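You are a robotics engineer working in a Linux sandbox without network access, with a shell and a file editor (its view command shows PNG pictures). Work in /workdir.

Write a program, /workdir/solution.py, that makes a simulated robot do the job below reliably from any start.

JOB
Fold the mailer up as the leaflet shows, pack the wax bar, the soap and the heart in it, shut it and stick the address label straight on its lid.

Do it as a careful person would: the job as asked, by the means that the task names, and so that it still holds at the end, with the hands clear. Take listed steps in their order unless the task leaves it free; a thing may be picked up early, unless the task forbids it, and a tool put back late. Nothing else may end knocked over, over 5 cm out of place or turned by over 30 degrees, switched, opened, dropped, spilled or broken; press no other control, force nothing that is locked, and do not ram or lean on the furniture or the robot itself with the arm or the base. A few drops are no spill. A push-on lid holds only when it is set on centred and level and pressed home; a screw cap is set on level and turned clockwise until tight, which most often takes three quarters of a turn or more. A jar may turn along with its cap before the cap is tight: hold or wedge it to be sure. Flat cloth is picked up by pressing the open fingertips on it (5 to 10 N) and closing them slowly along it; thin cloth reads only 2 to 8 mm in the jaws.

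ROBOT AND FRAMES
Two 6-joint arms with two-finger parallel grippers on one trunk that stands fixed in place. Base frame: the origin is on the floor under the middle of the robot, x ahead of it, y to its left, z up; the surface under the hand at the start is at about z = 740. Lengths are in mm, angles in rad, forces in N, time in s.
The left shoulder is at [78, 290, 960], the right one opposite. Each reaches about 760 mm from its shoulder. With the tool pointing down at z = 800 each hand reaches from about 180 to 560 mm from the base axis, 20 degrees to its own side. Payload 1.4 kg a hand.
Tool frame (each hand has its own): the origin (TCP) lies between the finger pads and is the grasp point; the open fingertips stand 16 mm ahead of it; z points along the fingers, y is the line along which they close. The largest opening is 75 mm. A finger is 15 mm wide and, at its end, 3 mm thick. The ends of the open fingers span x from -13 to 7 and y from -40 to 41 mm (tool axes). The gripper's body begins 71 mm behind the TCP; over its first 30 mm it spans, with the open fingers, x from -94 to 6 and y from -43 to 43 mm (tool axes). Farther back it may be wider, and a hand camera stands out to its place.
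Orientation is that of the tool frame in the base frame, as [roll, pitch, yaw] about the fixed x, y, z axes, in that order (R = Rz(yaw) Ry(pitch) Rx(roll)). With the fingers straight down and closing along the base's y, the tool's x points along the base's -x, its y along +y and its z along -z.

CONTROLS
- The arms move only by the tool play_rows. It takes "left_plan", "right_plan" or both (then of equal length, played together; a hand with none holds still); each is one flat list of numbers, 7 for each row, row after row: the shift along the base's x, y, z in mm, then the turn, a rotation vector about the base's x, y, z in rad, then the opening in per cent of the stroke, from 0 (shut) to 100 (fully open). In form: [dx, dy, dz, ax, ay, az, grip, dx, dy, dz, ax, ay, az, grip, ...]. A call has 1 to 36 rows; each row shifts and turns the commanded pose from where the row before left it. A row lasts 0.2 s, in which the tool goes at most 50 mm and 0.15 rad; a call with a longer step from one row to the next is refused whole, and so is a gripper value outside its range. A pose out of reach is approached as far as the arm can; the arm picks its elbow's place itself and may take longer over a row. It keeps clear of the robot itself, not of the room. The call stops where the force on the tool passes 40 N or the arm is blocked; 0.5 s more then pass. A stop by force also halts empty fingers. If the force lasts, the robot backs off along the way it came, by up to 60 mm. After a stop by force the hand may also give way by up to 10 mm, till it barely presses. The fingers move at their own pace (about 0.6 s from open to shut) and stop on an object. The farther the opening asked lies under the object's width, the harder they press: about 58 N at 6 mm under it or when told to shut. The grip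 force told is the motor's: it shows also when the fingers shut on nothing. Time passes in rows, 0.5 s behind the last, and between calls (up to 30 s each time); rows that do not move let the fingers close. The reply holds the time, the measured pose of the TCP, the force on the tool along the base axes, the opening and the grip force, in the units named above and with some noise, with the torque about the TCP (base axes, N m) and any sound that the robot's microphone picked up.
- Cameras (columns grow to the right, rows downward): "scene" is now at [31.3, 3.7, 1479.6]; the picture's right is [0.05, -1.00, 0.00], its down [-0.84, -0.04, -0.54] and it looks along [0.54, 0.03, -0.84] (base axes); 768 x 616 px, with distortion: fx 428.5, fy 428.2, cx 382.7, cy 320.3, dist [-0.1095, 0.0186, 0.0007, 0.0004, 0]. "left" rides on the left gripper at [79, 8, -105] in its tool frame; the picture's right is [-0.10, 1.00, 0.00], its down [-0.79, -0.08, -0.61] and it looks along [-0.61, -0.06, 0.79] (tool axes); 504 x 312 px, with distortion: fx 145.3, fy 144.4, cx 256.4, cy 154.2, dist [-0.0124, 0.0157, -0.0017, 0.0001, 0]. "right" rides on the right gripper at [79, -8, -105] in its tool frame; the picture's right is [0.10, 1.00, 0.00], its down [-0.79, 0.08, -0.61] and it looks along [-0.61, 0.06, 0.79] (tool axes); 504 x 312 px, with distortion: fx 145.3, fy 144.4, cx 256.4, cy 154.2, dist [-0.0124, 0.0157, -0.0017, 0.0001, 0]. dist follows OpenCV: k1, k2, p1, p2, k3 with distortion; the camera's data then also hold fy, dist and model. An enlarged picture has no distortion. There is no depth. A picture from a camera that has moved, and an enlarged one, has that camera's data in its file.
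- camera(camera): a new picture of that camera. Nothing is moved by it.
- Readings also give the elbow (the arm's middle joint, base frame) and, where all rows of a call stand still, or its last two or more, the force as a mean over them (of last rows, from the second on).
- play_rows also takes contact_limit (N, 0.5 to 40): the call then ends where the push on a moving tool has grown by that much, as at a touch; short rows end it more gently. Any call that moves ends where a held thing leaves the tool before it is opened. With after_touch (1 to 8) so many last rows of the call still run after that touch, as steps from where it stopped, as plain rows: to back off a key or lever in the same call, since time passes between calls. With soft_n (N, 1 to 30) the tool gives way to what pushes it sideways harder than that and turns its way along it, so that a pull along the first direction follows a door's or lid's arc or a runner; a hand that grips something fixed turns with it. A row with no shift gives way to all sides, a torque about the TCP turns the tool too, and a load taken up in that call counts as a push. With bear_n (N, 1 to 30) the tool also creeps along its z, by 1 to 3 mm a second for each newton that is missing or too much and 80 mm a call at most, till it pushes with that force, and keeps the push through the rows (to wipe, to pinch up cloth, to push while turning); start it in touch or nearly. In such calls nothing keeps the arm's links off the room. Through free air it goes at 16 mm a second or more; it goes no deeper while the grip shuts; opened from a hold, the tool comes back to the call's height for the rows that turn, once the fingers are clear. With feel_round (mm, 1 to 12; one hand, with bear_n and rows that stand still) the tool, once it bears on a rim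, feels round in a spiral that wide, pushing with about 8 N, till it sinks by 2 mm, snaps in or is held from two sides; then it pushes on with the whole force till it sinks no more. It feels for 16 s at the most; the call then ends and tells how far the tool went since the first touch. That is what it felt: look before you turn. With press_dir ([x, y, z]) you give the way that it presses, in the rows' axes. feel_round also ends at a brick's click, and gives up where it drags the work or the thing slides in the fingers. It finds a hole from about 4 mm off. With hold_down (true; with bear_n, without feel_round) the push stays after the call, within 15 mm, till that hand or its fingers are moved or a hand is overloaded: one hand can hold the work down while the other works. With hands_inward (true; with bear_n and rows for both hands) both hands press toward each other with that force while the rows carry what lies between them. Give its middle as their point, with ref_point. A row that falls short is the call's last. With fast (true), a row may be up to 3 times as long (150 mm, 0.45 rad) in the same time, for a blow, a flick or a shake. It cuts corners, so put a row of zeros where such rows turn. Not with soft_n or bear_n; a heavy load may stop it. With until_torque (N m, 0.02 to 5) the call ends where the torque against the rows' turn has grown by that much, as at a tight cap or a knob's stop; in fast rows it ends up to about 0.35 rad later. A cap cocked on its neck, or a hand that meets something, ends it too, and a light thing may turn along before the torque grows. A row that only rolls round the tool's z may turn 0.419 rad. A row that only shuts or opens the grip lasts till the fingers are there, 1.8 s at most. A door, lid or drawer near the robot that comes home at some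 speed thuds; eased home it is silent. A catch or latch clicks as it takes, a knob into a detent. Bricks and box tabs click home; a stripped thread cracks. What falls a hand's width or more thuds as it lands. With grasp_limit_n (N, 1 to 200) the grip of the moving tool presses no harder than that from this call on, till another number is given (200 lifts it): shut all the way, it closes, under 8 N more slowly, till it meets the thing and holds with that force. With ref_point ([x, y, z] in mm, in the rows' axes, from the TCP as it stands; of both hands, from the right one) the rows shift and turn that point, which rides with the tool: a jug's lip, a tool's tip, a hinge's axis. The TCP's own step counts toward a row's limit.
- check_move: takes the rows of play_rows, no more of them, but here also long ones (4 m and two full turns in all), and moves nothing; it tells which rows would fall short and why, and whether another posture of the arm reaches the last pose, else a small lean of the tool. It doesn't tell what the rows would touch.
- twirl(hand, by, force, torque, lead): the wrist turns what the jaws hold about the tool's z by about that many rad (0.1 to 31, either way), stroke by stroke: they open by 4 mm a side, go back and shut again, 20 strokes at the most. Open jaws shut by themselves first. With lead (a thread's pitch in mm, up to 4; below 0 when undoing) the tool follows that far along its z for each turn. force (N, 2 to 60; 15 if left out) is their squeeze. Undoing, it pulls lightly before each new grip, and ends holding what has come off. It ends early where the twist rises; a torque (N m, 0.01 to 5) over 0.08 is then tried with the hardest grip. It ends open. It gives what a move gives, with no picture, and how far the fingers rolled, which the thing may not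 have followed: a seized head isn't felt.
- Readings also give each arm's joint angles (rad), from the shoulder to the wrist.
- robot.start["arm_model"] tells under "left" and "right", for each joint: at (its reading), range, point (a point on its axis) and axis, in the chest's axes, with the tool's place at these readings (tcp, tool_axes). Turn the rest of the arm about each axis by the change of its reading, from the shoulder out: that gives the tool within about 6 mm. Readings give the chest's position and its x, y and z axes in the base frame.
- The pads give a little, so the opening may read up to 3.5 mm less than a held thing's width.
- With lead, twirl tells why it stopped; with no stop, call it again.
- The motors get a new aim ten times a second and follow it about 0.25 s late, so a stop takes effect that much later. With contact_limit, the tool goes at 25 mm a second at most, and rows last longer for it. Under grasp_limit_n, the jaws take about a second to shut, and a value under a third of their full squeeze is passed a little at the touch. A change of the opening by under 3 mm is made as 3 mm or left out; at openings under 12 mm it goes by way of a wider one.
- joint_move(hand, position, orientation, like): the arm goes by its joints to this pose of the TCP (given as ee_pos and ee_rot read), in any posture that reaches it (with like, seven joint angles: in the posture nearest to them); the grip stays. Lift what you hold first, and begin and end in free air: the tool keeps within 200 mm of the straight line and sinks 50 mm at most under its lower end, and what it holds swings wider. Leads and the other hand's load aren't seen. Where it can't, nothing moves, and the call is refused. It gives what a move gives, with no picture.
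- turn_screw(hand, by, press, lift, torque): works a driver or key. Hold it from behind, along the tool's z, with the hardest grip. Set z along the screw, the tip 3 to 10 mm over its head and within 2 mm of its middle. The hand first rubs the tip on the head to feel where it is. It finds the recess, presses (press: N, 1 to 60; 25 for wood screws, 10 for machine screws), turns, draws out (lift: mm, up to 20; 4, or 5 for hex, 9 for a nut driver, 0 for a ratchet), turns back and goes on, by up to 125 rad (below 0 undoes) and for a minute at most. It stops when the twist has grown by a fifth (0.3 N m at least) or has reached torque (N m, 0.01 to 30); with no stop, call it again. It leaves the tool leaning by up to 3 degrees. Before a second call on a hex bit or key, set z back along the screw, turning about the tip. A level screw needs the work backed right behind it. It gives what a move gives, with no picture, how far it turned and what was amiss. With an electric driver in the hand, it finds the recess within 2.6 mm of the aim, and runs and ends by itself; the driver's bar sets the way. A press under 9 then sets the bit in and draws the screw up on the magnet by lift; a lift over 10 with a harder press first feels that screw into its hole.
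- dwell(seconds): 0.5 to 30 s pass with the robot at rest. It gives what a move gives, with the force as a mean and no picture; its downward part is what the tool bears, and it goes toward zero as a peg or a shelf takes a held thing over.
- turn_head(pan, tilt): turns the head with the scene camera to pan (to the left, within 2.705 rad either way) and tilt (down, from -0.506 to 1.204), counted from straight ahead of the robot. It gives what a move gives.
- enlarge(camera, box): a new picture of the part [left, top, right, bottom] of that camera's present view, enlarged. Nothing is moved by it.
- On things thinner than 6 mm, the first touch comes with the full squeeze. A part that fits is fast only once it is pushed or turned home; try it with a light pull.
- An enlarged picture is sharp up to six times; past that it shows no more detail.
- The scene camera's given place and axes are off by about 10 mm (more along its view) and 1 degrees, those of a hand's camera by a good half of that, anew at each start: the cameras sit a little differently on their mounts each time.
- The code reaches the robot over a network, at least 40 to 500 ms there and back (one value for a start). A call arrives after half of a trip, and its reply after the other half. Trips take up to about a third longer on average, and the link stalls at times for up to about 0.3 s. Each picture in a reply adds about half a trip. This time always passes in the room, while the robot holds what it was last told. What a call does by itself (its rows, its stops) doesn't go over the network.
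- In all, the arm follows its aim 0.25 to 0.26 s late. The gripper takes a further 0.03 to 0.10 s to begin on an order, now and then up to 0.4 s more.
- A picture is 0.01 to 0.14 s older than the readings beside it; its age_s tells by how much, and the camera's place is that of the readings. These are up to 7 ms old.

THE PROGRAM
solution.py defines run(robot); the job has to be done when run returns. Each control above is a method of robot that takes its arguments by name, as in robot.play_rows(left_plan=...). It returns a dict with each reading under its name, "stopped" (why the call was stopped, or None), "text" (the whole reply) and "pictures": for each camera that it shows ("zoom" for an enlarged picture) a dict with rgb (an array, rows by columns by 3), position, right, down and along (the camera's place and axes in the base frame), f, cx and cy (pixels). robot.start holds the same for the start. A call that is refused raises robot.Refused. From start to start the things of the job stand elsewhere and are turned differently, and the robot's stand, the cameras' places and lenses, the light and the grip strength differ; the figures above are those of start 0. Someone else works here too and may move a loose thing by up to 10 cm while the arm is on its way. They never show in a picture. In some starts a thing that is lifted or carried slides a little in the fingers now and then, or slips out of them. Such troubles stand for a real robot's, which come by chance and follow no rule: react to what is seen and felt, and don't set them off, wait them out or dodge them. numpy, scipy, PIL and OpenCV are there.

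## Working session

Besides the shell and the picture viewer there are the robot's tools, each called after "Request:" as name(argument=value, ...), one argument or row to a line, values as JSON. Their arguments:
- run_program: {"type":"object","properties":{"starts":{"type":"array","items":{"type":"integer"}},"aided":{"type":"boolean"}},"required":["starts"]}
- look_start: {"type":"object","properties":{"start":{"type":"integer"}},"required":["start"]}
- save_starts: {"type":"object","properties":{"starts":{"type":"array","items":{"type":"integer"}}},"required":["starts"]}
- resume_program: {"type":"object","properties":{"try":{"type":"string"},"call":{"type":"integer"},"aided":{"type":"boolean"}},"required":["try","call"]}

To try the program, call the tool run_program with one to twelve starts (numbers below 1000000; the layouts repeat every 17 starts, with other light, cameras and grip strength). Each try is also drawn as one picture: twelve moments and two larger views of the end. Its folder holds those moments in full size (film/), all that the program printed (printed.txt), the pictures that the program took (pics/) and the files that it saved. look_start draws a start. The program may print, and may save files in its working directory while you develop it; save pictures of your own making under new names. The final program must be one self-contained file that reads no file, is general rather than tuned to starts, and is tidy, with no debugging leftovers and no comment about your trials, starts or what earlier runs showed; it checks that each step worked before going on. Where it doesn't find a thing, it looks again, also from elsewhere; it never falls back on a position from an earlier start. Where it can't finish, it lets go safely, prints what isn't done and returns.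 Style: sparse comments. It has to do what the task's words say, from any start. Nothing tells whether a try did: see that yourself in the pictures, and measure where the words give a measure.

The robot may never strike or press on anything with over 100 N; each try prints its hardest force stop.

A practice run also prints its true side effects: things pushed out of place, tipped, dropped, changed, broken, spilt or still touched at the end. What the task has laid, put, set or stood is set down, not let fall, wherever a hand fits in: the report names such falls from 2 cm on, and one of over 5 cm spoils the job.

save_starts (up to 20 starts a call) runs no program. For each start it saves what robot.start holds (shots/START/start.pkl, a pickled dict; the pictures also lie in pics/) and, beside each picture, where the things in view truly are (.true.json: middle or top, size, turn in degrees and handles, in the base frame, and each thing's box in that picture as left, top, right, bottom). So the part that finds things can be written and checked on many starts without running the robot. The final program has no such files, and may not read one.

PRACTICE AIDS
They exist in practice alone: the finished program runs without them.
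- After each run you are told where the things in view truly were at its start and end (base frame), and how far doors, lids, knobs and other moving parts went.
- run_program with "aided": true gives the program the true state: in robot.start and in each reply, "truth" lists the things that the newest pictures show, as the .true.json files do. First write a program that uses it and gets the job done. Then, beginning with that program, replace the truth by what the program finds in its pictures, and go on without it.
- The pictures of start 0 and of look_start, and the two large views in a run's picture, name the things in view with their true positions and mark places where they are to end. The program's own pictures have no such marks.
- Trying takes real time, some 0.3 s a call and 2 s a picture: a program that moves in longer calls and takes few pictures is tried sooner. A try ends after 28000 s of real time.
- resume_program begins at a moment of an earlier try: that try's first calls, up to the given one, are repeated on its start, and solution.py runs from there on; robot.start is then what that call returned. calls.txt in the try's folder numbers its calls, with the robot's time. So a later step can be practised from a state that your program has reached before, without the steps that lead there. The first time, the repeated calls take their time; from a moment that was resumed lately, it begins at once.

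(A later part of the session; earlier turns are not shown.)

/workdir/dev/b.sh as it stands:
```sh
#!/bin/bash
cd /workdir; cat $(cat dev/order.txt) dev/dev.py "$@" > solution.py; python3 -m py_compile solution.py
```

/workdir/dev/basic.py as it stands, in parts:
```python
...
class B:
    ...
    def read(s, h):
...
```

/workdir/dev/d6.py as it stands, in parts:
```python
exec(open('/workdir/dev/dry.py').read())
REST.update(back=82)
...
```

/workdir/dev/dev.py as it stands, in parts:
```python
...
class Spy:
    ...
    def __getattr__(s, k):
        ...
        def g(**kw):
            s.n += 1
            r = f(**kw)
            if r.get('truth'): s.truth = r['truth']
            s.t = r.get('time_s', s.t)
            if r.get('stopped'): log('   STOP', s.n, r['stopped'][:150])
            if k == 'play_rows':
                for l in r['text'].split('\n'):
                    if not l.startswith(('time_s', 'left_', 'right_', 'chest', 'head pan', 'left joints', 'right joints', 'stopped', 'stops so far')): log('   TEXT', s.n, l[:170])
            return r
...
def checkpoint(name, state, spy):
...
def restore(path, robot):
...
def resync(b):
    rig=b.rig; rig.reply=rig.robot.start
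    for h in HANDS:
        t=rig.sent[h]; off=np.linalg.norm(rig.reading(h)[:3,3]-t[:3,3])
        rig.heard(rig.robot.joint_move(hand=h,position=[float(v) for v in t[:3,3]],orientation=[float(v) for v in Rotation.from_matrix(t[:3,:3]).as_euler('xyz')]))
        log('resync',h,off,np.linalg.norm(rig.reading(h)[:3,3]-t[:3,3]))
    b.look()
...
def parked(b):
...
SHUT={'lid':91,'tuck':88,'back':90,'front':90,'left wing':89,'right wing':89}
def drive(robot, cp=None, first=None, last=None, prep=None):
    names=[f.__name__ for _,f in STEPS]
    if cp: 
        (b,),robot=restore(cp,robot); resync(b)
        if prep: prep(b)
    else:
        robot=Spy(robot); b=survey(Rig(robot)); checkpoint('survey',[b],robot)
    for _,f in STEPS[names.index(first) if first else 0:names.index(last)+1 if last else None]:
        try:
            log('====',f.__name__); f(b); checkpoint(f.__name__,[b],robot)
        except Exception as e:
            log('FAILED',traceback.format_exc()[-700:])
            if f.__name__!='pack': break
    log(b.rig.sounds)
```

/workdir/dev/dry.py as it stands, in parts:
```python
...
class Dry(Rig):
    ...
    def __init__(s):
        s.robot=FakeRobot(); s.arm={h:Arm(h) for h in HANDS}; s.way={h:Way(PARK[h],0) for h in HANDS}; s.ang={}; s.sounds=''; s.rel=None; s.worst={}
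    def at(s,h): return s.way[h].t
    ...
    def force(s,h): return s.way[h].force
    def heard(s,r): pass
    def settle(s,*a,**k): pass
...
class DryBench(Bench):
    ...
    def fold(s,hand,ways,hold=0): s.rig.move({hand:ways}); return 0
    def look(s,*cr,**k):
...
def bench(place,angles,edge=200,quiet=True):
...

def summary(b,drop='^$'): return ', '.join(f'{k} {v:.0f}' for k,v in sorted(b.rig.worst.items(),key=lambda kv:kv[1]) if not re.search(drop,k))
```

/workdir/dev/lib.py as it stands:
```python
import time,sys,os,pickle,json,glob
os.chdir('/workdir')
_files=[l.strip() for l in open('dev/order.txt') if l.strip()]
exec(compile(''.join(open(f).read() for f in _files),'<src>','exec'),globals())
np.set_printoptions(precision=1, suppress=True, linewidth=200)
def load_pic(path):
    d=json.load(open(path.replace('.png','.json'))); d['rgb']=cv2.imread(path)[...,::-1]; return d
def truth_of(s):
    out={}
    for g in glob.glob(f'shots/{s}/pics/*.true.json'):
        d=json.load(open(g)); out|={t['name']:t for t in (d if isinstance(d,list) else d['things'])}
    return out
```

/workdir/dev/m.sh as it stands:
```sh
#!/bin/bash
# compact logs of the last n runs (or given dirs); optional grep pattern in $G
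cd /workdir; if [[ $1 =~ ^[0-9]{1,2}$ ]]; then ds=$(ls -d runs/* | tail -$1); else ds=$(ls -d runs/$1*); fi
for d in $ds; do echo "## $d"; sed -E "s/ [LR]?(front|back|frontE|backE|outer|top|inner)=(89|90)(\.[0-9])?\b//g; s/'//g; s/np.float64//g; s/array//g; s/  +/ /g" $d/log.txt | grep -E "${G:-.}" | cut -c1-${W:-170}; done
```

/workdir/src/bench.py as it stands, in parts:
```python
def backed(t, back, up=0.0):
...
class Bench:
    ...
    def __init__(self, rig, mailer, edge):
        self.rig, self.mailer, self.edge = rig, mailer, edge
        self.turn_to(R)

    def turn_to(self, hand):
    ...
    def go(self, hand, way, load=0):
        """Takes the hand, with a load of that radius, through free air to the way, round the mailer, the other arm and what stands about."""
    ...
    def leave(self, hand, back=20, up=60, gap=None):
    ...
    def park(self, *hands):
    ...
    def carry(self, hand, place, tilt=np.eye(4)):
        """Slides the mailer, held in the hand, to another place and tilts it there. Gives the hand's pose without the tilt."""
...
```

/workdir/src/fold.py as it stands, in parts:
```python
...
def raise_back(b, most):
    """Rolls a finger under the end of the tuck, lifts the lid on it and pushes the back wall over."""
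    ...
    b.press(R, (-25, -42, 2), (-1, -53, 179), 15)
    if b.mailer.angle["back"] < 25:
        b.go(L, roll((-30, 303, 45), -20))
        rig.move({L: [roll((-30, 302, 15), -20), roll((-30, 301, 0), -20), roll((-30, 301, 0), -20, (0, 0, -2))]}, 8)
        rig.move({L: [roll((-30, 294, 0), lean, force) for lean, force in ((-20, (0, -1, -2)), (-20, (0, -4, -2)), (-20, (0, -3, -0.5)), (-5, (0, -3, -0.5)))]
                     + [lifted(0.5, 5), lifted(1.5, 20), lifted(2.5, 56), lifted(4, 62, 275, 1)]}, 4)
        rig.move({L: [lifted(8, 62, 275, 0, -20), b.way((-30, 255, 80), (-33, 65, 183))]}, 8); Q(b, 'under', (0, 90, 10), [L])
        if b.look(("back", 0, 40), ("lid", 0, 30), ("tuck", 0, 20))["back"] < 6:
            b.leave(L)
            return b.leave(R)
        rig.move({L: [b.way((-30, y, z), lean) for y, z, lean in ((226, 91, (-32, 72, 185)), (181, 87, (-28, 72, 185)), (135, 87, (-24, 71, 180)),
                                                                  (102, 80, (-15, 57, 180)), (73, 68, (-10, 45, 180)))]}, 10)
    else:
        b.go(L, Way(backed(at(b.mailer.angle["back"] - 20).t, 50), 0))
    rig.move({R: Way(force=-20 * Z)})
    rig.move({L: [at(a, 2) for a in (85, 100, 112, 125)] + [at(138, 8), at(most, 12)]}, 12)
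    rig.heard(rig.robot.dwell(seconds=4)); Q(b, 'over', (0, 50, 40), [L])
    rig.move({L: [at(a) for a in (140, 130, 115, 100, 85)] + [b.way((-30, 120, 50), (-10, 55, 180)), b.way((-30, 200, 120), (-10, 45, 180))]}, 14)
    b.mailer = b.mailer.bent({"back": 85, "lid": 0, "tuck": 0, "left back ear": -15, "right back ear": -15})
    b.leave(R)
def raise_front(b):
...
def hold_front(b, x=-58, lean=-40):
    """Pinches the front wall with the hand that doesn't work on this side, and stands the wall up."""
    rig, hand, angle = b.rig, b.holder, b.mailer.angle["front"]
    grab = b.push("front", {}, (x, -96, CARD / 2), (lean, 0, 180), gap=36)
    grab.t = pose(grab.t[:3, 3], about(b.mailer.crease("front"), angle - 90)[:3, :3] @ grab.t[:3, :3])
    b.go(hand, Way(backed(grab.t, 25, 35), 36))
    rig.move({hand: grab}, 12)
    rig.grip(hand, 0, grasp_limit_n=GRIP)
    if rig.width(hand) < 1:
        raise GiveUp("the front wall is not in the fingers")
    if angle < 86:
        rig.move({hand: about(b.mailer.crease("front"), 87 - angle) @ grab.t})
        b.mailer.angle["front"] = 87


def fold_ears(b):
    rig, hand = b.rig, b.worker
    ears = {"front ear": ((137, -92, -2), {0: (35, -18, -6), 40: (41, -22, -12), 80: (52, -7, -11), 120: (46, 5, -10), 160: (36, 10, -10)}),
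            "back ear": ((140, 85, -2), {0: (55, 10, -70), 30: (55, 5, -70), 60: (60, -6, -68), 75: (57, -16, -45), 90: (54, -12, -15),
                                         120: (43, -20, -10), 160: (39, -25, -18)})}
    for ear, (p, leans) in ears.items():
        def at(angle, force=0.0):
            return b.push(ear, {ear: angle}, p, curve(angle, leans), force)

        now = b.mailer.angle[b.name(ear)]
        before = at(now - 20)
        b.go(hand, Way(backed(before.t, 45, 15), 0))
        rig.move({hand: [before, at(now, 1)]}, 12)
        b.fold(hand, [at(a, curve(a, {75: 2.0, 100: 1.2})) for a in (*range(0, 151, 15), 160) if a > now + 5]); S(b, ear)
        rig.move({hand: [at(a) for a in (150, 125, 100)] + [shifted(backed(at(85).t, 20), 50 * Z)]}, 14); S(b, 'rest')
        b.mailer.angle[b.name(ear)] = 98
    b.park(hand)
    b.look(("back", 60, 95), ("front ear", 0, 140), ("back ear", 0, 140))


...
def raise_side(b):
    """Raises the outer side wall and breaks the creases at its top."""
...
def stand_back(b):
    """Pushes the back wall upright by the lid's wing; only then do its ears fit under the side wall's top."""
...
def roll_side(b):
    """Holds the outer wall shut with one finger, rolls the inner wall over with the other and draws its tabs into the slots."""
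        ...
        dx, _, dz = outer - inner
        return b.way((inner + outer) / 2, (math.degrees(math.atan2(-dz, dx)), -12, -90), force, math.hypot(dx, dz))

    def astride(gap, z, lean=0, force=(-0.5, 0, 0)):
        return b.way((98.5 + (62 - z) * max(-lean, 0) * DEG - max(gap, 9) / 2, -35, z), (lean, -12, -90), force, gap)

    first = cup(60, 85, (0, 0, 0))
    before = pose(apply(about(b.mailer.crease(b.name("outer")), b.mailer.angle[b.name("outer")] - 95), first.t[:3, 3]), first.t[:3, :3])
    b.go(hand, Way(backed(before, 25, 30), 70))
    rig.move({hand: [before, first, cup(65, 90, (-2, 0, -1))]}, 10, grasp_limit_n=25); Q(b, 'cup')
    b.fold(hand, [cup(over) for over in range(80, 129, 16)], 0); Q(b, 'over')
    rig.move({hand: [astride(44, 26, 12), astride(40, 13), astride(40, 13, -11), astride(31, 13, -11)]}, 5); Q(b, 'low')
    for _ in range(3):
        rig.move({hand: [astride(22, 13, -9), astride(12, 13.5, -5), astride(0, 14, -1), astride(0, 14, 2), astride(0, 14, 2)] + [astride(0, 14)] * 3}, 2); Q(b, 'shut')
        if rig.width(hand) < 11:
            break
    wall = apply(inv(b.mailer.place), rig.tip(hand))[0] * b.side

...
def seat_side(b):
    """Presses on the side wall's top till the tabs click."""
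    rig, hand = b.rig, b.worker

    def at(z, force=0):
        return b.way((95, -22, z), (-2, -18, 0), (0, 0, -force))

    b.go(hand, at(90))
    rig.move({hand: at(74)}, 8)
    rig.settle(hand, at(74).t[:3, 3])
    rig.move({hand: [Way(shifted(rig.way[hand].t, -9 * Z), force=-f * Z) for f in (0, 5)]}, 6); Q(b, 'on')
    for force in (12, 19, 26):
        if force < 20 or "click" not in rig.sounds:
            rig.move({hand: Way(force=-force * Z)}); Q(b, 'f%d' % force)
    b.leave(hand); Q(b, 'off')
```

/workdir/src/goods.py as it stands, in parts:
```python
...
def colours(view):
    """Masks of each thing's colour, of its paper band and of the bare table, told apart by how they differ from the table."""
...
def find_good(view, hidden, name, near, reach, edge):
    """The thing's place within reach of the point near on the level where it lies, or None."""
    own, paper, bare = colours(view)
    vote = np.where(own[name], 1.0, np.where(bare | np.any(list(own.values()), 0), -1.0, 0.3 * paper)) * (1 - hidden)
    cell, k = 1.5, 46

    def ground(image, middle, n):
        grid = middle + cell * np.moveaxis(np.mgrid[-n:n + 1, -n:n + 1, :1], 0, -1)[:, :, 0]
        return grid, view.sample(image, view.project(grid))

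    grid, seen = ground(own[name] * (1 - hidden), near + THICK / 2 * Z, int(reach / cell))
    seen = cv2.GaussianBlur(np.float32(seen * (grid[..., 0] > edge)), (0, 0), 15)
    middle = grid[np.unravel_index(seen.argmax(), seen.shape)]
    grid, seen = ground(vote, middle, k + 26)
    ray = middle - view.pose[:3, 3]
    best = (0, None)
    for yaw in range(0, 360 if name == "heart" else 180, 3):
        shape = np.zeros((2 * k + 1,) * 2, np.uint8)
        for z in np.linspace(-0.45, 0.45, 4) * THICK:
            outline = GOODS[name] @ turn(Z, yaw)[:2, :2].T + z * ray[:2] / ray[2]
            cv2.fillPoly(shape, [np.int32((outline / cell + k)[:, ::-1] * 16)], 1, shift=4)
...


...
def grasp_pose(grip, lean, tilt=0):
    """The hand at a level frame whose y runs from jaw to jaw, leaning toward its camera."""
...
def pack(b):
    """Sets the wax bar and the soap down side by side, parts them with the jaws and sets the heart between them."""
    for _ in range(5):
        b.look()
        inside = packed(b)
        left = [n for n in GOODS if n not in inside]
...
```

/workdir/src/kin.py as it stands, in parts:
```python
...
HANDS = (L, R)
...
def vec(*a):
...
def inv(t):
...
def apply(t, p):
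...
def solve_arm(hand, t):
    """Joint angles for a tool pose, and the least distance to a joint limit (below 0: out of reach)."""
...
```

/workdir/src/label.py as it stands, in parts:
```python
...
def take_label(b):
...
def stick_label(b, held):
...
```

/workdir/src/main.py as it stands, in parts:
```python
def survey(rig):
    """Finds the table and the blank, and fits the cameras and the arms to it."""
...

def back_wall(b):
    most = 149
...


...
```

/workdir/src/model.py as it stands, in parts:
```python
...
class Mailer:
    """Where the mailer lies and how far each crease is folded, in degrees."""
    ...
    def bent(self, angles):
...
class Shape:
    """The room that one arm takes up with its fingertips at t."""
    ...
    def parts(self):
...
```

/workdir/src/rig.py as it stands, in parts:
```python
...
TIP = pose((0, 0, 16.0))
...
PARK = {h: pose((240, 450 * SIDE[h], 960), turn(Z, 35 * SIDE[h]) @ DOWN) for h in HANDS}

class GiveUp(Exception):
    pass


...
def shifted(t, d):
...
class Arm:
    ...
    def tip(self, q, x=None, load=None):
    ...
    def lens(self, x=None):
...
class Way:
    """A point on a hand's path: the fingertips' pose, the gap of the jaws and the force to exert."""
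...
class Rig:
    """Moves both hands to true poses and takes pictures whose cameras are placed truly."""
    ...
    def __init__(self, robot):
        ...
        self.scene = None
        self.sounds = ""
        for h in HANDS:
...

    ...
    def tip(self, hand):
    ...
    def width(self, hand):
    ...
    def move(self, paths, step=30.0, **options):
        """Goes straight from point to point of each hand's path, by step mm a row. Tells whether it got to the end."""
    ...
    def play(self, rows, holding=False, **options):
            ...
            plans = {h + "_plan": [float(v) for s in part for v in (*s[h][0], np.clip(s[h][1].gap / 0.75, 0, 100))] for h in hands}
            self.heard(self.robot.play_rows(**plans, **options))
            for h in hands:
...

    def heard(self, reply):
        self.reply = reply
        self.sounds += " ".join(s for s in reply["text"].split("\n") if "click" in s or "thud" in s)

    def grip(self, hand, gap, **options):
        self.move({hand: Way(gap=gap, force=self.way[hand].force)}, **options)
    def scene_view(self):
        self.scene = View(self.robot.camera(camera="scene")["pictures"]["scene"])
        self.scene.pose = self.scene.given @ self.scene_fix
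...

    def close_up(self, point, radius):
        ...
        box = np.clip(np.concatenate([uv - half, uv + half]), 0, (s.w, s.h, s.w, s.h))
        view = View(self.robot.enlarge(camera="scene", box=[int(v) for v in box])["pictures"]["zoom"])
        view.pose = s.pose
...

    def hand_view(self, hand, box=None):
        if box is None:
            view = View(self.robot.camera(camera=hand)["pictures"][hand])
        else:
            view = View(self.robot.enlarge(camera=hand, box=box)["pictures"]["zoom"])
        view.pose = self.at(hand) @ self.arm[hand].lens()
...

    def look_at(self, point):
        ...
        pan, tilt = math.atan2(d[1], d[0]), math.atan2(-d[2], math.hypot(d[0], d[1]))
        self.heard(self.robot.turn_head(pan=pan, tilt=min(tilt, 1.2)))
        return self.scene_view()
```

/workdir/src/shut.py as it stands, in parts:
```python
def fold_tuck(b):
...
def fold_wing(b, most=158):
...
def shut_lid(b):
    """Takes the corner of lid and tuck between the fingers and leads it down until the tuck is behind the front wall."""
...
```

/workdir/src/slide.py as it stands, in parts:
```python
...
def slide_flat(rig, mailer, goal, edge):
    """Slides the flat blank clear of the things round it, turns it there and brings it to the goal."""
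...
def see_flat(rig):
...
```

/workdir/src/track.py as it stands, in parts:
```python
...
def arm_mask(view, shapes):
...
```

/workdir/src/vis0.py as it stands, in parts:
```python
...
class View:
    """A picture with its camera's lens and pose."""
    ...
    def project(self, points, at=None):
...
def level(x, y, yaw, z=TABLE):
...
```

```bash
cd /workdir; python3 - <<'E'
rows=[l.split() for l in open('runs/069_start9/calls.txt')]
t=0;out=[];tot={}
for r in rows:
    d=float(r[1])-t; t=float(r[1]); k=r[3]; tot[k]=tot.get(k,(0,0)); tot[k]=(tot[k][0]+1,round(tot[k][1]+d))
    out.append((int(r[0]),k[0],d))
print(tot)
for a,b in ((71,124),(125,154),(155,248),(352,425)):
    print(a,' '.join(f"{k if k!='p' else ''}{d:.1f}" for n,k,d in out[a-1:b]))
E
ls runs/069_start9/pics | head -30 | tr '\n' ' '; ls -la --time-style=full-iso runs/069_start9/s*.jpg runs/069_start9/cp* | awk '{print $7,$9}' | sort | cut -c1-8,19- | tr '\n' ' ' | sed 's#runs/069_start9/##g'
```

```text
{'play_rows': (365, 912), 'turn_head': (1, 1), 'camera': (25, 1), 'enlarge': (124, 0), 'dwell': (9, 41)}
71 c0.6 e0.4 3.8 4.3 2.3 c0.2 e0.4 2.4 6.7 2.1 c0.2 e0.5 2.3 5.5 1.9 c0.2 e0.4 2.9 3.0 1.9 c0.2 e0.4 2.2 1.1 2.1 1.8 2.0 7.7 2.5 e0.1 e0.3 5.7 1.1 3.5 d4.7 e0.1 6.0 3.5 3.1 2.9 e0.2 4.1 1.1 2.1 3.4 1.1 4.3 d4.6 e0.2 6.0 3.5 3.2 2.9 e0.2
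125 4.8 1.5 3.7 4.1 4.8 1.8 2.5 2.3 2.6 1.2 2.7 e0.3 2.4 0.9 1.0 1.1 1.1 1.1 1.1 1.1 1.3 1.1 1.0 d4.7 e0.2 3.5 3.5 5.6 3.5 e0.2
155 7.3 1.7 2.7 1.0 3.5 1.3 e0.1 7.0 2.2 1.1 1.1 1.1 1.0 1.2 1.0 1.1 1.1 1.1 1.1 1.0 d4.7 e0.1 2.8 e0.2 4.9 2.1 1.3 1.1 1.1 1.0 1.1 2.3 2.3 1.2 1.1 1.0 1.1 1.1 d4.7 e0.2 2.7 e0.2 5.7 e0.2 3.2 5.1 e0.2 6.5 1.6 2.9 1.1 2.7 1.2 e0.2 6.3 2.1 1.0 1.1 1.0 1.1 1.0 1.1 1.1 1.1 1.0 1.1 1.1 d4.7 e0.1 3.1 e0.3 6.5 2.0 1.1 1.1 1.0 1.1 1.1 2.2 2.3 1.1 1.2 1.1 1.1 1.0 d4.7 e0.2 2.8 e0.2 5.2 e0.2 3.3 6.3 e0.2
352 7.4 1.7 3.4 4.2 1.3 e0.3 2.1 3.4 1.9 e0.2 2.1 e0.2 1.6 1.9 1.9 1.9 1.4 1.5 1.1 1.1 1.0 1.1 1.1 1.0 d2.7 e0.2 4.9 e0.2 3.4 3.3 1.5 e0.2 4.2 3.3 e0.2 1.2 1.6 1.1 1.5 e0.2 3.5 e0.1 3.2 e0.2 1.3 e0.2 1.9 e0.2 3.9 e0.1 4.1 e0.2 3.9 e0.2 4.7 5.5 e0.1 7.0 1.1 0.9 0.8 1.0 1.5 e0.2 1.3 e0.2 1.3 e0.2 1.3 e0.2 3.7 e0.3 4.7 e0.2
000_left.json 000_left.png 000_right.json 000_right.png 000_scene.json 000_scene.png 003_scene.json 003_scene.png 004_scene.json 004_scene.png 005_zoom.json 005_zoom.png 007_left.json 007_left.png 008_zoom.json 008_zoom.png 011_left.json 011_left.png 014_left.json 014_left.png 016_left.json 016_left.png 019_left.json 019_left.png 021_left.json 021_left.png 024_left.json 024_left.png 026_left.json 026_left.png 01:51:09 cp_survey.pkl 01:51:10 s00.jpg 01:51:16 s01.jpg 01:51:39 s02.jpg 01:51:45 s03.jpg 01:52:09 s04.jpg 01:52:09 cp_clear_goods.pkl 01:54:10 s05.jpg 01:55:06 s06.jpg 01:56:05 s07.jpg 01:56:05 cp_back_wall.pkl 01:56:59 s08.jpg 01:57:32 s09.jpg 01:57:54 s10.jpg 01:57:54 cp_front_wall.pkl 01:58:28 s11.jpg 01:59:46 s12.jpg 01:59:56 s13.jpg 02:01:22 s14.jpg 02:01:32 s15.jpg 02:01:50 s16.jpg 02:02:03 s17.jpg 02:02:27 s18.jpg 02:03:33 s19.jpg 02:03:43 s20.jpg 02:05:03 s21.jpg 02:05:12 s22.jpg 02:05:28 s23.jpg 02:05:39 s24.jpg 02:05:39 cp_ears.pkl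 02:06:03 s25.jpg 02:08:42 s26.jpg 02:11:02 s27.jpg 02:12:57 s28.jpg 02:13:15 s29.jpg 02:13:42 s30.jpg 02:13:42 cp_left_wall.pkl 02:14:10 s31.jpg 02:16:12 s32.jpg 02:18:10 s33.jpg 02:18:27 s34.jpg 02:19:04 s35.jpg 02:21:11 s36.jpg 02:21:24 s37.jpg 02:21:57 s38.jpg 02:23:53 s39.jpg 02:24:06 s40.jpg 02:24:43 s41.jpg 
```

```bash
cd /workdir; cat > solution.py <<'E'
import time
def run(robot):
    a=time.strftime('%H:%M:%S')
    robot.dwell(seconds=20)
    print(a, time.strftime('%H:%M:%S'))
    raise SystemExit
E
cat > /tmp/t.py <<'E'
exec(open('/workdir/dev/lib.py').read())
import types
os.chdir('/tmp'); exec(open('/workdir/dev/dev.py').read()); os.chdir('/workdir')
def log(*a): print(*a)
class Rb: start={}; Refused=Exception
(b,),_=restore('069_start9/cp_survey.pkl',Rb)
print(sorted(os.listdir('runs/069_start9/pics'))[44:75])
E
python3 /tmp/t.py; sed -n 45,58p runs/069_start9/calls.txt
```

```text
['046_right.json', '046_right.png', '049_right.json', '049_right.png', '051_right.json', '051_right.png', '054_scene.json', '054_scene.png', '055_zoom.json', '055_zoom.png', '056_zoom.json', '056_zoom.png', '059_zoom.json', '059_zoom.png', '072_zoom.json', '072_zoom.png', '075_zoom.json', '075_zoom.png', '087_zoom.json', '087_zoom.png', '088_scene.json', '088_scene.png', '089_zoom.json', '089_zoom.png', '094_scene.json', '094_scene.png', '095_zoom.json', '095_zoom.png', '100_scene.json', '100_scene.png', '101_zoom.json']
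45 78.4 s enlarge
46 78.9 s enlarge
47 84.5 s play_rows
48 84.7 s enlarge
49 86.9 s play_rows
50 87.8 s play_rows
51 90.2 s play_rows
52 91.5 s play_rows
53 94.9 s play_rows
54 97.3 s play_rows
55 98.8 s play_rows
56 101.0 s play_rows
57 103.2 s play_rows
58 103.3 s enlarge
```

```bash
cd /workdir; cat >> /tmp/t.py <<'E'
arm=b.rig.arm[L]
t=backed(grasp_pose(level(404,386,111),15),25,35)
v=View(load_pic('runs/069_start9/pics/059_zoom.png'))
v.pose=t@arm.lens()
sh=Shape(arm,t,65)
print([(round(apply(inv(v.pose), p)[:, 2].min()),r) for p,r in sh.parts()])
m=arm_mask(v,[sh])
g=find_good(v,m,'wax bar',vec(404,386,740),50,240)
g0=find_good(v,0*m,'wax bar',vec(404,386,740),50,240)
im=v.rgb.copy(); im[m>.5]//=3
own,paper,bare=colours(v)
o=np.dstack([own['wax bar'],paper,bare]).astype(np.uint8)*255
for z in (0,16):
    cv2.polylines(im,[np.int32(v.project(apply(g0,np.column_stack([GOODS['wax bar'],[z]*4]))))],True,(255,255,0))
cv2.imwrite('pics/a.png',np.hstack([im,o])[...,::-1])
E
python3 /tmp/t.py | tail -3
```

```text
[(120, 0), (125, 0), (100, 0), (105, 0), (92, 0), (97, 0), (82, 0), (88, 0), (63, 0), (-25, 0), (-4, 0), (29, 33), (-18, 43), (-109, 45), (-109, 50)]
good wax bar 0.61495936 (array([411.5, 375.5]), 108)
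good wax bar 0.61495936 (array([411.5, 375.5]), 108)
```

View /workdir/pics/a.png

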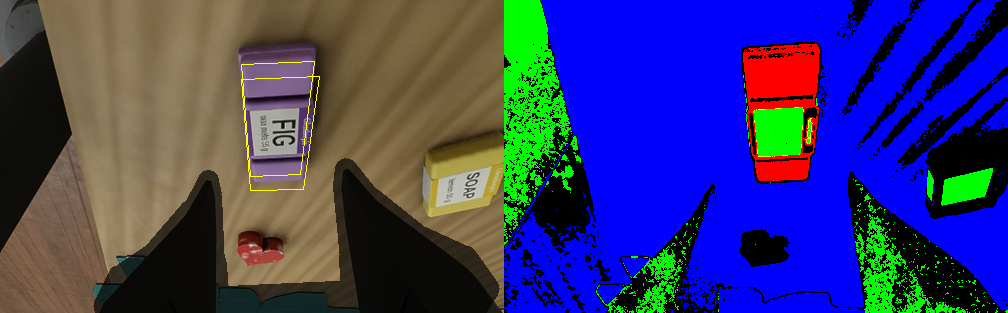

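```bash
cd /workdir; cat > /tmp/t2.py <<'E'
exec(open('/tmp/t.py').read().split('arm=b.rig')[0].replace('print(sorted','(sorted'))
arm=b.rig.arm[L]
ims=[]
for f,name,near in (('059','wax bar',(404,386,740)),('075','heart',(434,231,740))):
    v=View(load_pic(f'runs/069_start9/pics/{f}_zoom.png'))
    q=solve_arm(L,v.given@inv(arm.mount)@inv(TIP))[0]; t=arm.tip(q); v.pose=t@arm.lens()
    m=arm_mask(v,[Shape(arm,t,65)])
    g0=find_good(v,m,name,vec(*near),50,240)
    im=v.rgb.copy(); im[m>.5]//=3
    for g,c in ((g0,(255,255,0)),(level(403,386.5,110) if name=='wax bar' else level(434,231,-10),(0,255,0))):
      for z in (0,16):
        cv2.polylines(im,[np.int32(v.project(apply(g,np.column_stack([GOODS[name],[z]*len(GOODS[name])]))))],True,c)
    ims.append(im)
cv2.imwrite('pics/a.png',np.hstack(ims)[...,::-1])
E
python3 /tmp/t2.py | tail -3
```

```text
good wax bar 0.5924783 (array([407. , 375.5]), 111)
good heart 0.914986 (array([434., 228.]), -12)
```

View /workdir/pics/a.png

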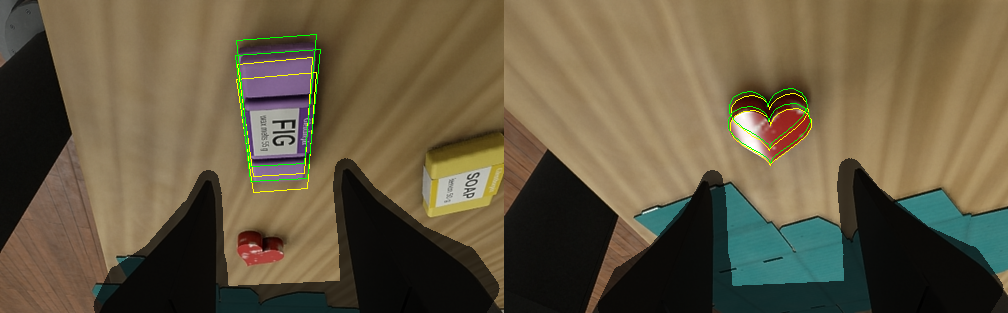

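```bash
cd /workdir; cat > dev/ed.py <<'E'
def sub(f,a,b):
    s=open('/workdir/'+f).read(); assert s.count(a)==1,(f,a,s.count(a)); open('/workdir/'+f,'w').write(s.replace(a,b))
def between(f,a,b,new):
    s=open('/workdir/'+f).read(); i=s.index(a); j=s.index(b,i) if b else len(s); open('/workdir/'+f,'w').write(s[:i]+new+s[j:])
E
python3 - <<'E'
exec(open('dev/ed.py').read())
sub('src/goods.py','(0, 0), 15)','(0, 0), 15, borderType=cv2.BORDER_CONSTANT)')
sub('src/goods.py','ground(vote, middle, k + 26)','ground(vote, middle, k + 30)')
sub('src/rig.py','''    def heard(self, reply):
        self.reply = reply
        self.sounds += " ".join(s for s in reply["text"].split("\\n") if "click" in s or "thud" in s)
''','''    def ask(self, control, **arguments):
        reply = getattr(self.robot, control)(**arguments)
        self.clicked |= "click" in reply["text"]
        if "left_ee_pos" in reply:
            self.reply = reply
        return reply
''')
sub('src/rig.py','self.sounds = ""','self.clicked = False')
sub('src/rig.py','self.heard(self.robot.play_rows(**plans, **options))','self.ask("play_rows", **plans, **options)')
sub('src/rig.py','self.robot.camera(camera="scene")','self.ask("camera", camera="scene")')
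sub('src/rig.py','self.robot.enlarge(camera="scene", ','self.ask("enlarge", camera="scene", ')
sub('src/rig.py','self.robot.camera(camera=hand)','self.ask("camera", camera=hand)')
sub('src/rig.py','self.robot.enlarge(camera=hand, ','self.ask("enlarge", camera=hand, ')
sub('src/rig.py','self.heard(self.robot.turn_head(pan=pan, tilt=min(tilt, 1.2)))','self.ask("turn_head", pan=pan, tilt=min(tilt, 1.2))')
sub('src/rig.py','''class GiveUp(Exception):
    pass
''','''class Failed(Exception):
    pass


def expect(good, otherwise):
    if not good:
        raise Failed(otherwise)
''')
sub('src/fold.py','''    b.go(hand, Way(backed(before, 25, 30), 70))
    rig.move({hand: [before, first,''','''    b.go(hand, Way(shifted(before, b.mailer.place[:3, :3] @ (36 * b.side, 0, 12)), first.gap))
    rig.move({hand: [before, first,''')
sub('src/fold.py','"click" not in rig.sounds','not rig.clicked')
sub('src/fold.py','''    if rig.width(hand) < 1:
        raise GiveUp("the front wall is not in the fingers")
''','''    expect(rig.width(hand) > 1, "the front wall is not in the fingers")
''')
sub('src/fold.py','''        now = b.mailer.angle[b.name(ear)]
''','''        now = b.mailer.angle[b.name(ear)]
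        if now > 82:
            continue
''')
sub('src/fold.py','''    b.park(hand)
    b.look(("back", 60, 95), ("front ear", 0, 140), ("back ear", 0, 140))
''','')
sub('src/fold.py','''    b.leave(L)
    b.park()
    b.look(("front", 0, 120), ("back", 55, 95))
''','''    b.leave(L)
''')
sub('dev/dev.py',"rig.heard(rig.robot.joint_move(hand=h,position=[float(v) for v in t[:3,3]],orientation=[float(v) for v in Rotation.from_matrix(t[:3,:3]).as_euler('xyz')]))","rig.ask('joint_move',hand=h,position=[float(v) for v in t[:3,3]],orientation=[float(v) for v in Rotation.from_matrix(t[:3,:3]).as_euler('xyz')])")
sub('dev/dev.py',"rig=b.rig; rig.reply=rig.robot.start\n    for h in HANDS:\n","rig=b.rig; rig.reply=rig.robot.start; rig.clicked=False\n    for h in HANDS:\n")
sub('dev/dev.py',"            if k == 'play_rows':","            if k != 'play_rows' and 'heard' in r['text']: log('   HEARD', s.n, k, [l for l in r['text'].split('\\n') if 'heard' in l])\n            if k == 'play_rows':")
sub('dev/dry.py',"def heard(s,r): pass","def ask(s,*a,**k): pass")
sub('dev/dry.py',"s.sounds=''","s.clicked=False")
E
sed -i -E 's/rig\.heard\(rig\.robot\.dwell\(seconds=([a-z0-9]+)\)\)/rig.ask("dwell", seconds=\1)/; s/GiveUp/Failed/g' src/*.py
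grep -n "heard\|sounds" src/*.py; python3 /tmp/t2.py | tail -2; cat dev/d6.py; W=200 dev/m.sh 057 | tail -32 | sed -E 's/ e\[[^]]*\]//g'
```

```text
src/main.py:90:        b.rig.sounds = ""
src/main.py:102:            if "click" in b.rig.sounds:
good wax bar 0.7137988 (array([404. , 381.5]), 111)
good heart 0.914986 (array([434., 228.]), -12)
exec(open('/workdir/dev/dry.py').read())
REST.update(back=82)
def S(*a,**k): pass
def log(*a): pass
for x,y in ((400,0),(385,0),(385,20),(375,-15),(390,-20)):
    b=bench(level(x,y,-90),{'back':82,'front':80,'left back ear':-25,'right back ear':94,'right front ear':94},quiet=2); b.turn_to(L); hold_front(b,-58); fold_ears(b); print(x,y,summary(b,'L:left (front|back) ear'))
435 fold Rlid wing=45 R[119.5 24.9 124.5] f[-1.6 -1.1 0.4] g0.0
437 fold Rlid wing=60 R[109.7 20.9 128.2] f[-2.1 -1.1 -0.2] g0.0
439 fold Rlid wing=80 R[ 97.8 13.5 126.7] f[-1.7 -0.3 0.2] g0.0
441 fold Rlid wing=92 tuck flap=41 R[ 89.7 14.7 125.4] f[-1.3 -0.1 0.3] g0.0
443 fold Rlid wing=105 @=(398, 55, 742, -89, 0) R[ 80.2 14.9 123.5] f[-1.8 0.7 0.1] g0.0
445 fold Rlid wing=123 lid=-2 @=(399, 56, 741, -89, 0) R[ 65.4 19.5 127.8] f[-0.8 0.5 -0. ] g0.0
447 fold Rlid wing=134 R[ 57.2 24.7 125.8] f[-1.3 1.6 -0.3] g0.0
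449 fold Rlid wing=148 lid=-4 R[ 49.5 36.5 125.7] f[-0.8 1.3 0.2] g0.0
450 wing L[-46. -60.6 35. ] f[-0.3 -0.2 -8.9] g2.7 R[ 49.4 36.3 125.7] f[-0.7 1.3 0.2] g0.0
451 snap 4 
453 rest Rlid wing=86 @=(399, 56, 742, -89, 0) R[124.5 12.7 151.9] f[-0.5 0.2 -0.3] g0.0
look 0.56 [389.0 52.3 -89.6] back=88.8 lid=2.3 tuck=46.3 Rwing=87.8 lid=-1
go left 2 0.0
go right 12 0.0
look 0.54 [376.7 -42.1 -90.0] back=88.8 lid=3.7 tuck=46.3 Rwing=87.8 @=(387, -42, 742, -89, 0)
467 fold Llid wing=17 back=91 @=(386, -41, 742, -88, 0) L[-131.2 39.6 124. ] f[-0.2 -2.4 0.3] g0.0
469 fold Llid wing=28 L[-127.5 30.8 123.7] f[ 1.2 -1.5 0.2] g0.0
471 fold Llid wing=44 @=(386, -41, 742, -88, 1) L[-121.1 22. 123.1] f[ 2.2 -0.7 0.3] g0.0
473 fold Llid wing=59 lid=2 L[-110.2 18.6 126.5] f[ 2.2 -0.8 -0.2] g0.0
475 fold Llid wing=78 L[-98.8 13.8 127.7] f[ 3.1 0.3 -0.5] g0.0
477 fold Llid wing=91 @=(386, -41, 742, -88, 0) L[-90.2 13.6 125.9] f[ 2.6 0.4 -0.5] g0.0
479 fold Llid wing=104 lid=0 tuck flap=39 @=(386, -42, 742, -89, 0) L[-80.7 12.8 122.8] f[ 2.9 1.3 -0.4] g0.0
481 fold Llid wing=120 lid=-2 @=(387, -42, 741, -89, 0) L[-66.9 18. 127.4] f[ 2.8 1.9 -1. ] g0.0
483 fold Llid wing=132 L[-56.6 23. 125.7] f[ 1.4 1.3 -0.5] g0.0
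485 fold Llid wing=145 L[-49.6 33.9 125.5] f[ 1.8 2.2 -0.9] g0.0
486 wing L[-49.5 33.7 125.5] f[ 1.9 2.4 -1. ] g0.0 R[ 49.6 -61. 35.7] f[ 0.8 -0. -9. ] g2.9
487 snap 7 
489 rest Llid wing=85 @=(387, -42, 742, -89, 0) L[-124.3 8.8 150.5] f[ 0.2 -0.1 -0.4] g0.0
go right 12 0.0
look 0.76 [366.4 67.1 -90.2] back=88.8 lid=1.0 tuck=30.0 Lwing=84.3 Rwing=87.3 @=(376, 70, 741, -90, 0)
CHECKPOINT W call 494 t 818.0
heard: click, clickheard: click, click
```

```bash
cd /workdir; python3 - <<'E'
exec(open('dev/ed.py').read())
between('src/main.py','def back_wall(b):',None,'''FRONT, BACK, LID = ("front", 70, 100), ("back", 55, 100), ("lid", -20, 30)


def back_wall(b):
    if b.mailer.angle["back"] < 10:
        b.mailer = slide_flat(b.rig, see_flat(b.rig), level(max(390, b.edge + 140), -10, 0), b.edge)
    raise_back(b, 153 + 4 * b.tries)
    b.park()
    angle = b.look(("back", 0, 100), ("left back ear", -40, 4), ("right back ear", -40, 4))
    expect(angle["back"] > 83.5 - 0.5 * b.tries, "the back wall doesn't stay up")


def front_wall(b):
    raise_front(b)
    b.park()
    expect(b.look(("front", 0, 120), BACK)["front"] > 68, "the front wall doesn't stay up")


def hold_at(b, place, x, press=8):
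    hold_front(b, x)
    move_to(b, place, press)


def move_to(b, place, press=8):
    b.carry(b.holder, place)
    b.rig.move({b.holder: Way(force=-press * Z)})


def release(b):
    b.leave(b.holder, 30, 40, gap=36)
    b.park(b.holder)


def ears(b, hand, place):
    b.turn_to(hand)
    hold_at(b, place, -58)
    b.look(FRONT, BACK)
    fold_ears(b)
    b.park(hand)
    release(b)
    angle = b.look(FRONT, BACK, ("front ear", 0, 140), ("back ear", -20, 140))
    expect(min(angle[b.name("front ear")], angle[b.name("back ear")]) > 82, "an ear doesn't stay in")


def side_wall(b, hand, raised_at, rolled_at):
    b.turn_to(hand)
    outer, rolled = b.name("outer"), ("outer+top+inner", 40, 90)
    if b.mailer.angle[outer] < 30:
        hold_at(b, raised_at, -20)
        if b.look(FRONT, BACK)["back"] < 84:
            stand_back(b)
        raise_side(b)
        b.park(hand)
        move_to(b, rolled_at, 10)
        b.mailer = b.mailer.bent({b.name("top"): 49, b.name("inner"): 4})
        expect(b.look(("outer", 0, 90), BACK)[outer] > 30, "the outer wall doesn't stay up")
    else:
        hold_at(b, rolled_at, -20, 10)
        b.look(FRONT, BACK)
    for _ in range(3):
        b.rig.clicked = False
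        if b.mailer.angle["back"] < 84:
            stand_back(b)
        roll_side(b)
        b.park(hand)
        b.mailer = b.mailer.bent({b.name("front ear"): 90, b.name("back ear"): 90})
        if b.look(rolled, BACK)[outer] > 75:
            break
    release(b)
    expect(b.look(FRONT)[outer] > 75, "the inner wall doesn't stay rolled in")
    seat_side(b)
    b.park(hand)
    expect(b.look(rolled, FRONT, BACK)[outer] > 84, "the tabs don't hold")


def tuck(b):
    b.turn_to(R)
    hold_at(b, level(435, 95, -90), -45, 10)
    b.look(("lid", -10, 10))
    fold_tuck(b)
    b.park(R)
    expect(b.look(LID, ("tuck", 0, 90))["tuck"] > 25, "the tuck doesn't stay folded")


def wing(b, hand, place, then_to=None):
    if b.worker != hand or b.tries:
        b.turn_to(hand)
        hold_at(b, place, -45, 10)
    else:
        move_to(b, place, 10)
    b.look(LID)
    fold_wing(b, 158 + 5 * b.tries)
    b.park(hand)
    if then_to is not None:
        b.carry(b.holder, then_to)
    release(b)
    expect(b.look(LID, ("wing", 0, 120), ("tuck", 10, 90))[b.name("wing")] > 82, "the wing doesn't stay folded")


def shut(b):
    b.turn_to(L)
    shut_lid(b)
    b.park()
    expect(b.look(("lid", -10, 94))["lid"] > 86, "the lid doesn't stay shut")


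def label(b):
    stick_label(b, take_label(b))


STEPS = (("moving the goods aside", clear_goods),
         ("raising the back wall", back_wall),
         ("raising the front wall", front_wall),
         ("folding the right ears", ears, R, level(400, 45, -90)),
         ("folding the left ears", ears, L, level(385, 0, -90)),
         ("rolling the left wall", side_wall, L, level(400, 0, -90), level(400, 0, -90)),
         ("rolling the right wall", side_wall, R, level(400, 150, -90), level(400, 60, -90)),
         ("folding the tuck", tuck),
         ("folding the right wing", wing, R, level(390, 50, -90)),
         ("folding the left wing", wing, L, level(380, -45, -90), level(395, 45, -60)),
         ("packing the goods", pack),
         ("shutting the lid", shut),
         ("sticking the label on", label))


def let_go(b):
    for hand in HANDS:
        if np.linalg.norm(b.rig.tip(hand) - PARK[hand][:3, 3]) > 40:
            b.leave(hand, 30, 40, gap=min(b.rig.width(hand) + 20, 75))
            b.park(hand)


def carry_out(b, step, *arguments):
    for b.tries in range(4):
        try:
            return step(b, *arguments)
        except Failed as failure:
            log('RETRY', failure)
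            let_go(b)
            if b.tries == 3:
                raise
            b.look()
''')
sub('src/bench.py','self.rig, self.mailer, self.edge = rig, mailer, edge','self.rig, self.mailer, self.edge, self.tries = rig, mailer, edge, 0')
between('dev/dev.py','def drive(',None,'''def drive(robot, cp=None, first=0, last=12, prep=None):
    if cp: 
        (b,),robot=restore(cp,robot); b.tries=0
        if prep: prep(b)
        else: resync(b)
    else:
        robot=Spy(robot); b=survey(Rig(robot)); checkpoint('survey',[b],robot)
    for i,(name,*step) in list(enumerate(STEPS))[first:last+1]:
        try:
            log('====',i,name); carry_out(b,*step); checkpoint(str(i),[b],robot)
        except Exception as e:
            log('FAILED',traceback.format_exc()[-700:])
            if i!=10: break
''')
sub('src/goods.py','''    for _ in range(5):
        b.look()
        inside''','''    for _ in range(4):
        b.look()
        inside''')
E
cat > dev/d7.py <<'E'
exec(open('/workdir/dev/dry.py').read())
def S(*a,**k): pass
Q=S
def log(*a): pass
E_={f'{h} {e} ear':92 for h in HANDS for e in ('front','back')}
for h,pl in ((L,level(400,0,-90)),(R,level(400,60,-90))):
    b=bench(pl,{'back':85,'front':87,**E_,h+' outer':50,h+' top':49,h+' inner':4},quiet=2); b.turn_to(h); hold_front(b,-20); b.rig.worst={}; roll_side(b); print(h,summary(b,':'))
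E
python3 dev/d7.py
cat > dev/e32.py <<'E'
def prep(b):
    b.mailer=Mailer(level(401,64,-89.6),b.mailer.angle|{'right outer':89,'right top':88,'right inner':88,'right front ear':90,'right back ear':90})
    b.rig.clicked=False; parked(b)
def run(robot): drive(robot,'069_start9/cp_left_wall.pkl',7,10,prep)
E
sed -n 420,427p runs/069_start9/calls.txt
```

```text
left apart -1
right apart -1
420 813.7 s play_rows
421 813.9 s enlarge
422 817.6 s play_rows
423 817.9 s enlarge
424 822.6 s play_rows
425 822.8 s enlarge
426 829.3 s play_rows
427 830.9 s play_rows
```

```bash
cd /workdir; sed -i 's/,7,10,prep/,7,12,prep/' dev/e32.py; dev/b.sh dev/e32.py
```

```text
(no output)
```

Request:
resume_program(
  try="069_start9",
  call=425,
  aided=true,
)

```text
start 9: the program ran to its end; ended at 1125 s after 131 calls; force stops 0; side effects: none; picture: runs/070_start9/film.png
truly, at the start (base frame, mm): mailer middle [396.0, -48.0, 741.0], turned -78.0 degrees; wax bar middle [411.0, 388.0, 748.0], turned -70.0 degrees; mailer inside top [400.0, -48.0, 743.0], turned -78.0 degrees; soap middle [561.0, 380.0, 748.0], turned -51.0 degrees; heart middle [442.0, 232.0, 748.0], turned -10.0 degrees; address label middle [577.0, -362.0, 815.0], turned -81.0 degrees; mailer left inner wall middle [354.0, 146.0, 741.0], turned to 0.0 degrees (shut 90.0, open 0.0); mailer left wall top middle [361.0, 113.0, 741.0], turned to 0.0 degrees (shut 90.0, open 0.0); mailer left outer wall middle [368.0, 79.0, 741.0], turned to -0.0 degrees (shut 90.0, open 0.0); mailer left front ear middle [283.0, 51.0, 741.0], turned to -0.0 degrees (shut 90.0, open 0.0); mailer left back ear middle [457.0, 89.0, 741.0], turned to 0.0 degrees (shut 90.0, open 0.0); mailer right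 inner wall middle [438.0, -243.0, 741.0], turned to 0.0 degrees (shut 90.0, open 0.0); mailer right front ear middle [334.0, -186.0, 741.0], turned to -0.0 degrees (shut 90.0, open 0.0); mailer left lid wing middle [549.0, 97.0, 741.0], turned to 0.0 degrees (shut 90.0, open 0.0); mailer right wall top middle [430.0, -210.0, 741.0], turned to 0.0 degrees (shut 90.0, open 0.0); mailer right outer wall middle [423.0, -176.0, 741.0], turned to -0.0 degrees (shut 90.0, open 0.0)
truly, at the end (base frame, mm): mailer middle [391.0, 58.0, 741.0], turned -91.0 degrees; wax bar middle [484.0, 467.0, 748.0], turned 22.0 degrees; mailer inside top [395.0, 58.0, 743.0], turned -91.0 degrees; soap middle [561.0, 380.0, 748.0], turned -51.0 degrees; heart middle [383.0, 468.0, 748.0], turned 120.0 degrees; address label middle [577.0, -362.0, 815.0], turned -81.0 degrees; mailer left lid wing middle [436.0, 168.0, 861.0], turned to 0.9 degrees (shut 90.0, open 0.0); mailer left wall top middle [393.0, 153.0, 804.0], turned to 90.8 degrees (shut 90.0, open 0.0); mailer left front ear middle [360.0, 153.0, 772.0], turned to 89.5 degrees (shut 90.0, open 0.0); mailer left outer wall middle [393.0, 156.0, 773.0], turned to 89.6 degrees (shut 90.0, open 0.0); mailer left inner wall middle [393.0, 149.0, 773.0], turned to 88.5 degrees (shut 90.0, open 0.0); mailer left back ear middle [425.0, 153.0, 771.0], turned to 89.5 degrees (shut 90.0, open 0.0); mailer tuck flap middle [399.0, 58.0, 932.0], turned to 39.0 degrees (shut 90.0, open 0.0); label feeder middle [617.0, -355.0, 777.0], turned -81.0 degrees; mailer right lid wing middle [427.0, -52.0, 859.0], turned to 17.9 degrees (shut 90.0, open 0.0)
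truly, parts that move: mailer left inner wall turns from 90 (shut) to 0 (open) degrees: 0 at the start, -5.5 to 103.6 on the way, 88.5 at the end; mailer left wall top turns from 90 (shut) to 0 (open) degrees: 0 at the start, -0.1 to 93.5 on the way, 90.8 at the end; mailer left outer wall turns from 90 (shut) to 0 (open) degrees: -0 at the start, -0 to 90.6 on the way, 89.6 at the end; mailer left front ear turns from 90 (shut) to 0 (open) degrees: -0 at the start, -4.3 to 164 on the way, 89.5 at the end; mailer left back ear turns from 90 (shut) to 0 (open) degrees: 0 at the start, -31.7 to 159.6 on the way, 89.5 at the end; mailer right inner wall turns from 90 (shut) to 0 (open) degrees: 0 at the start, 0 to 102.7 on the way, 85 at the end; mailer right front ear turns from 90 (shut) to 0 (open) degrees: -0 at the start, -4.3 to 162.2 on the way, 89.5 at the end; mailer left lid wing turns from 90 (shut) to 0 (open) degrees: 0 at the start, 0 to 1 on the way, 0.9 at the end
```

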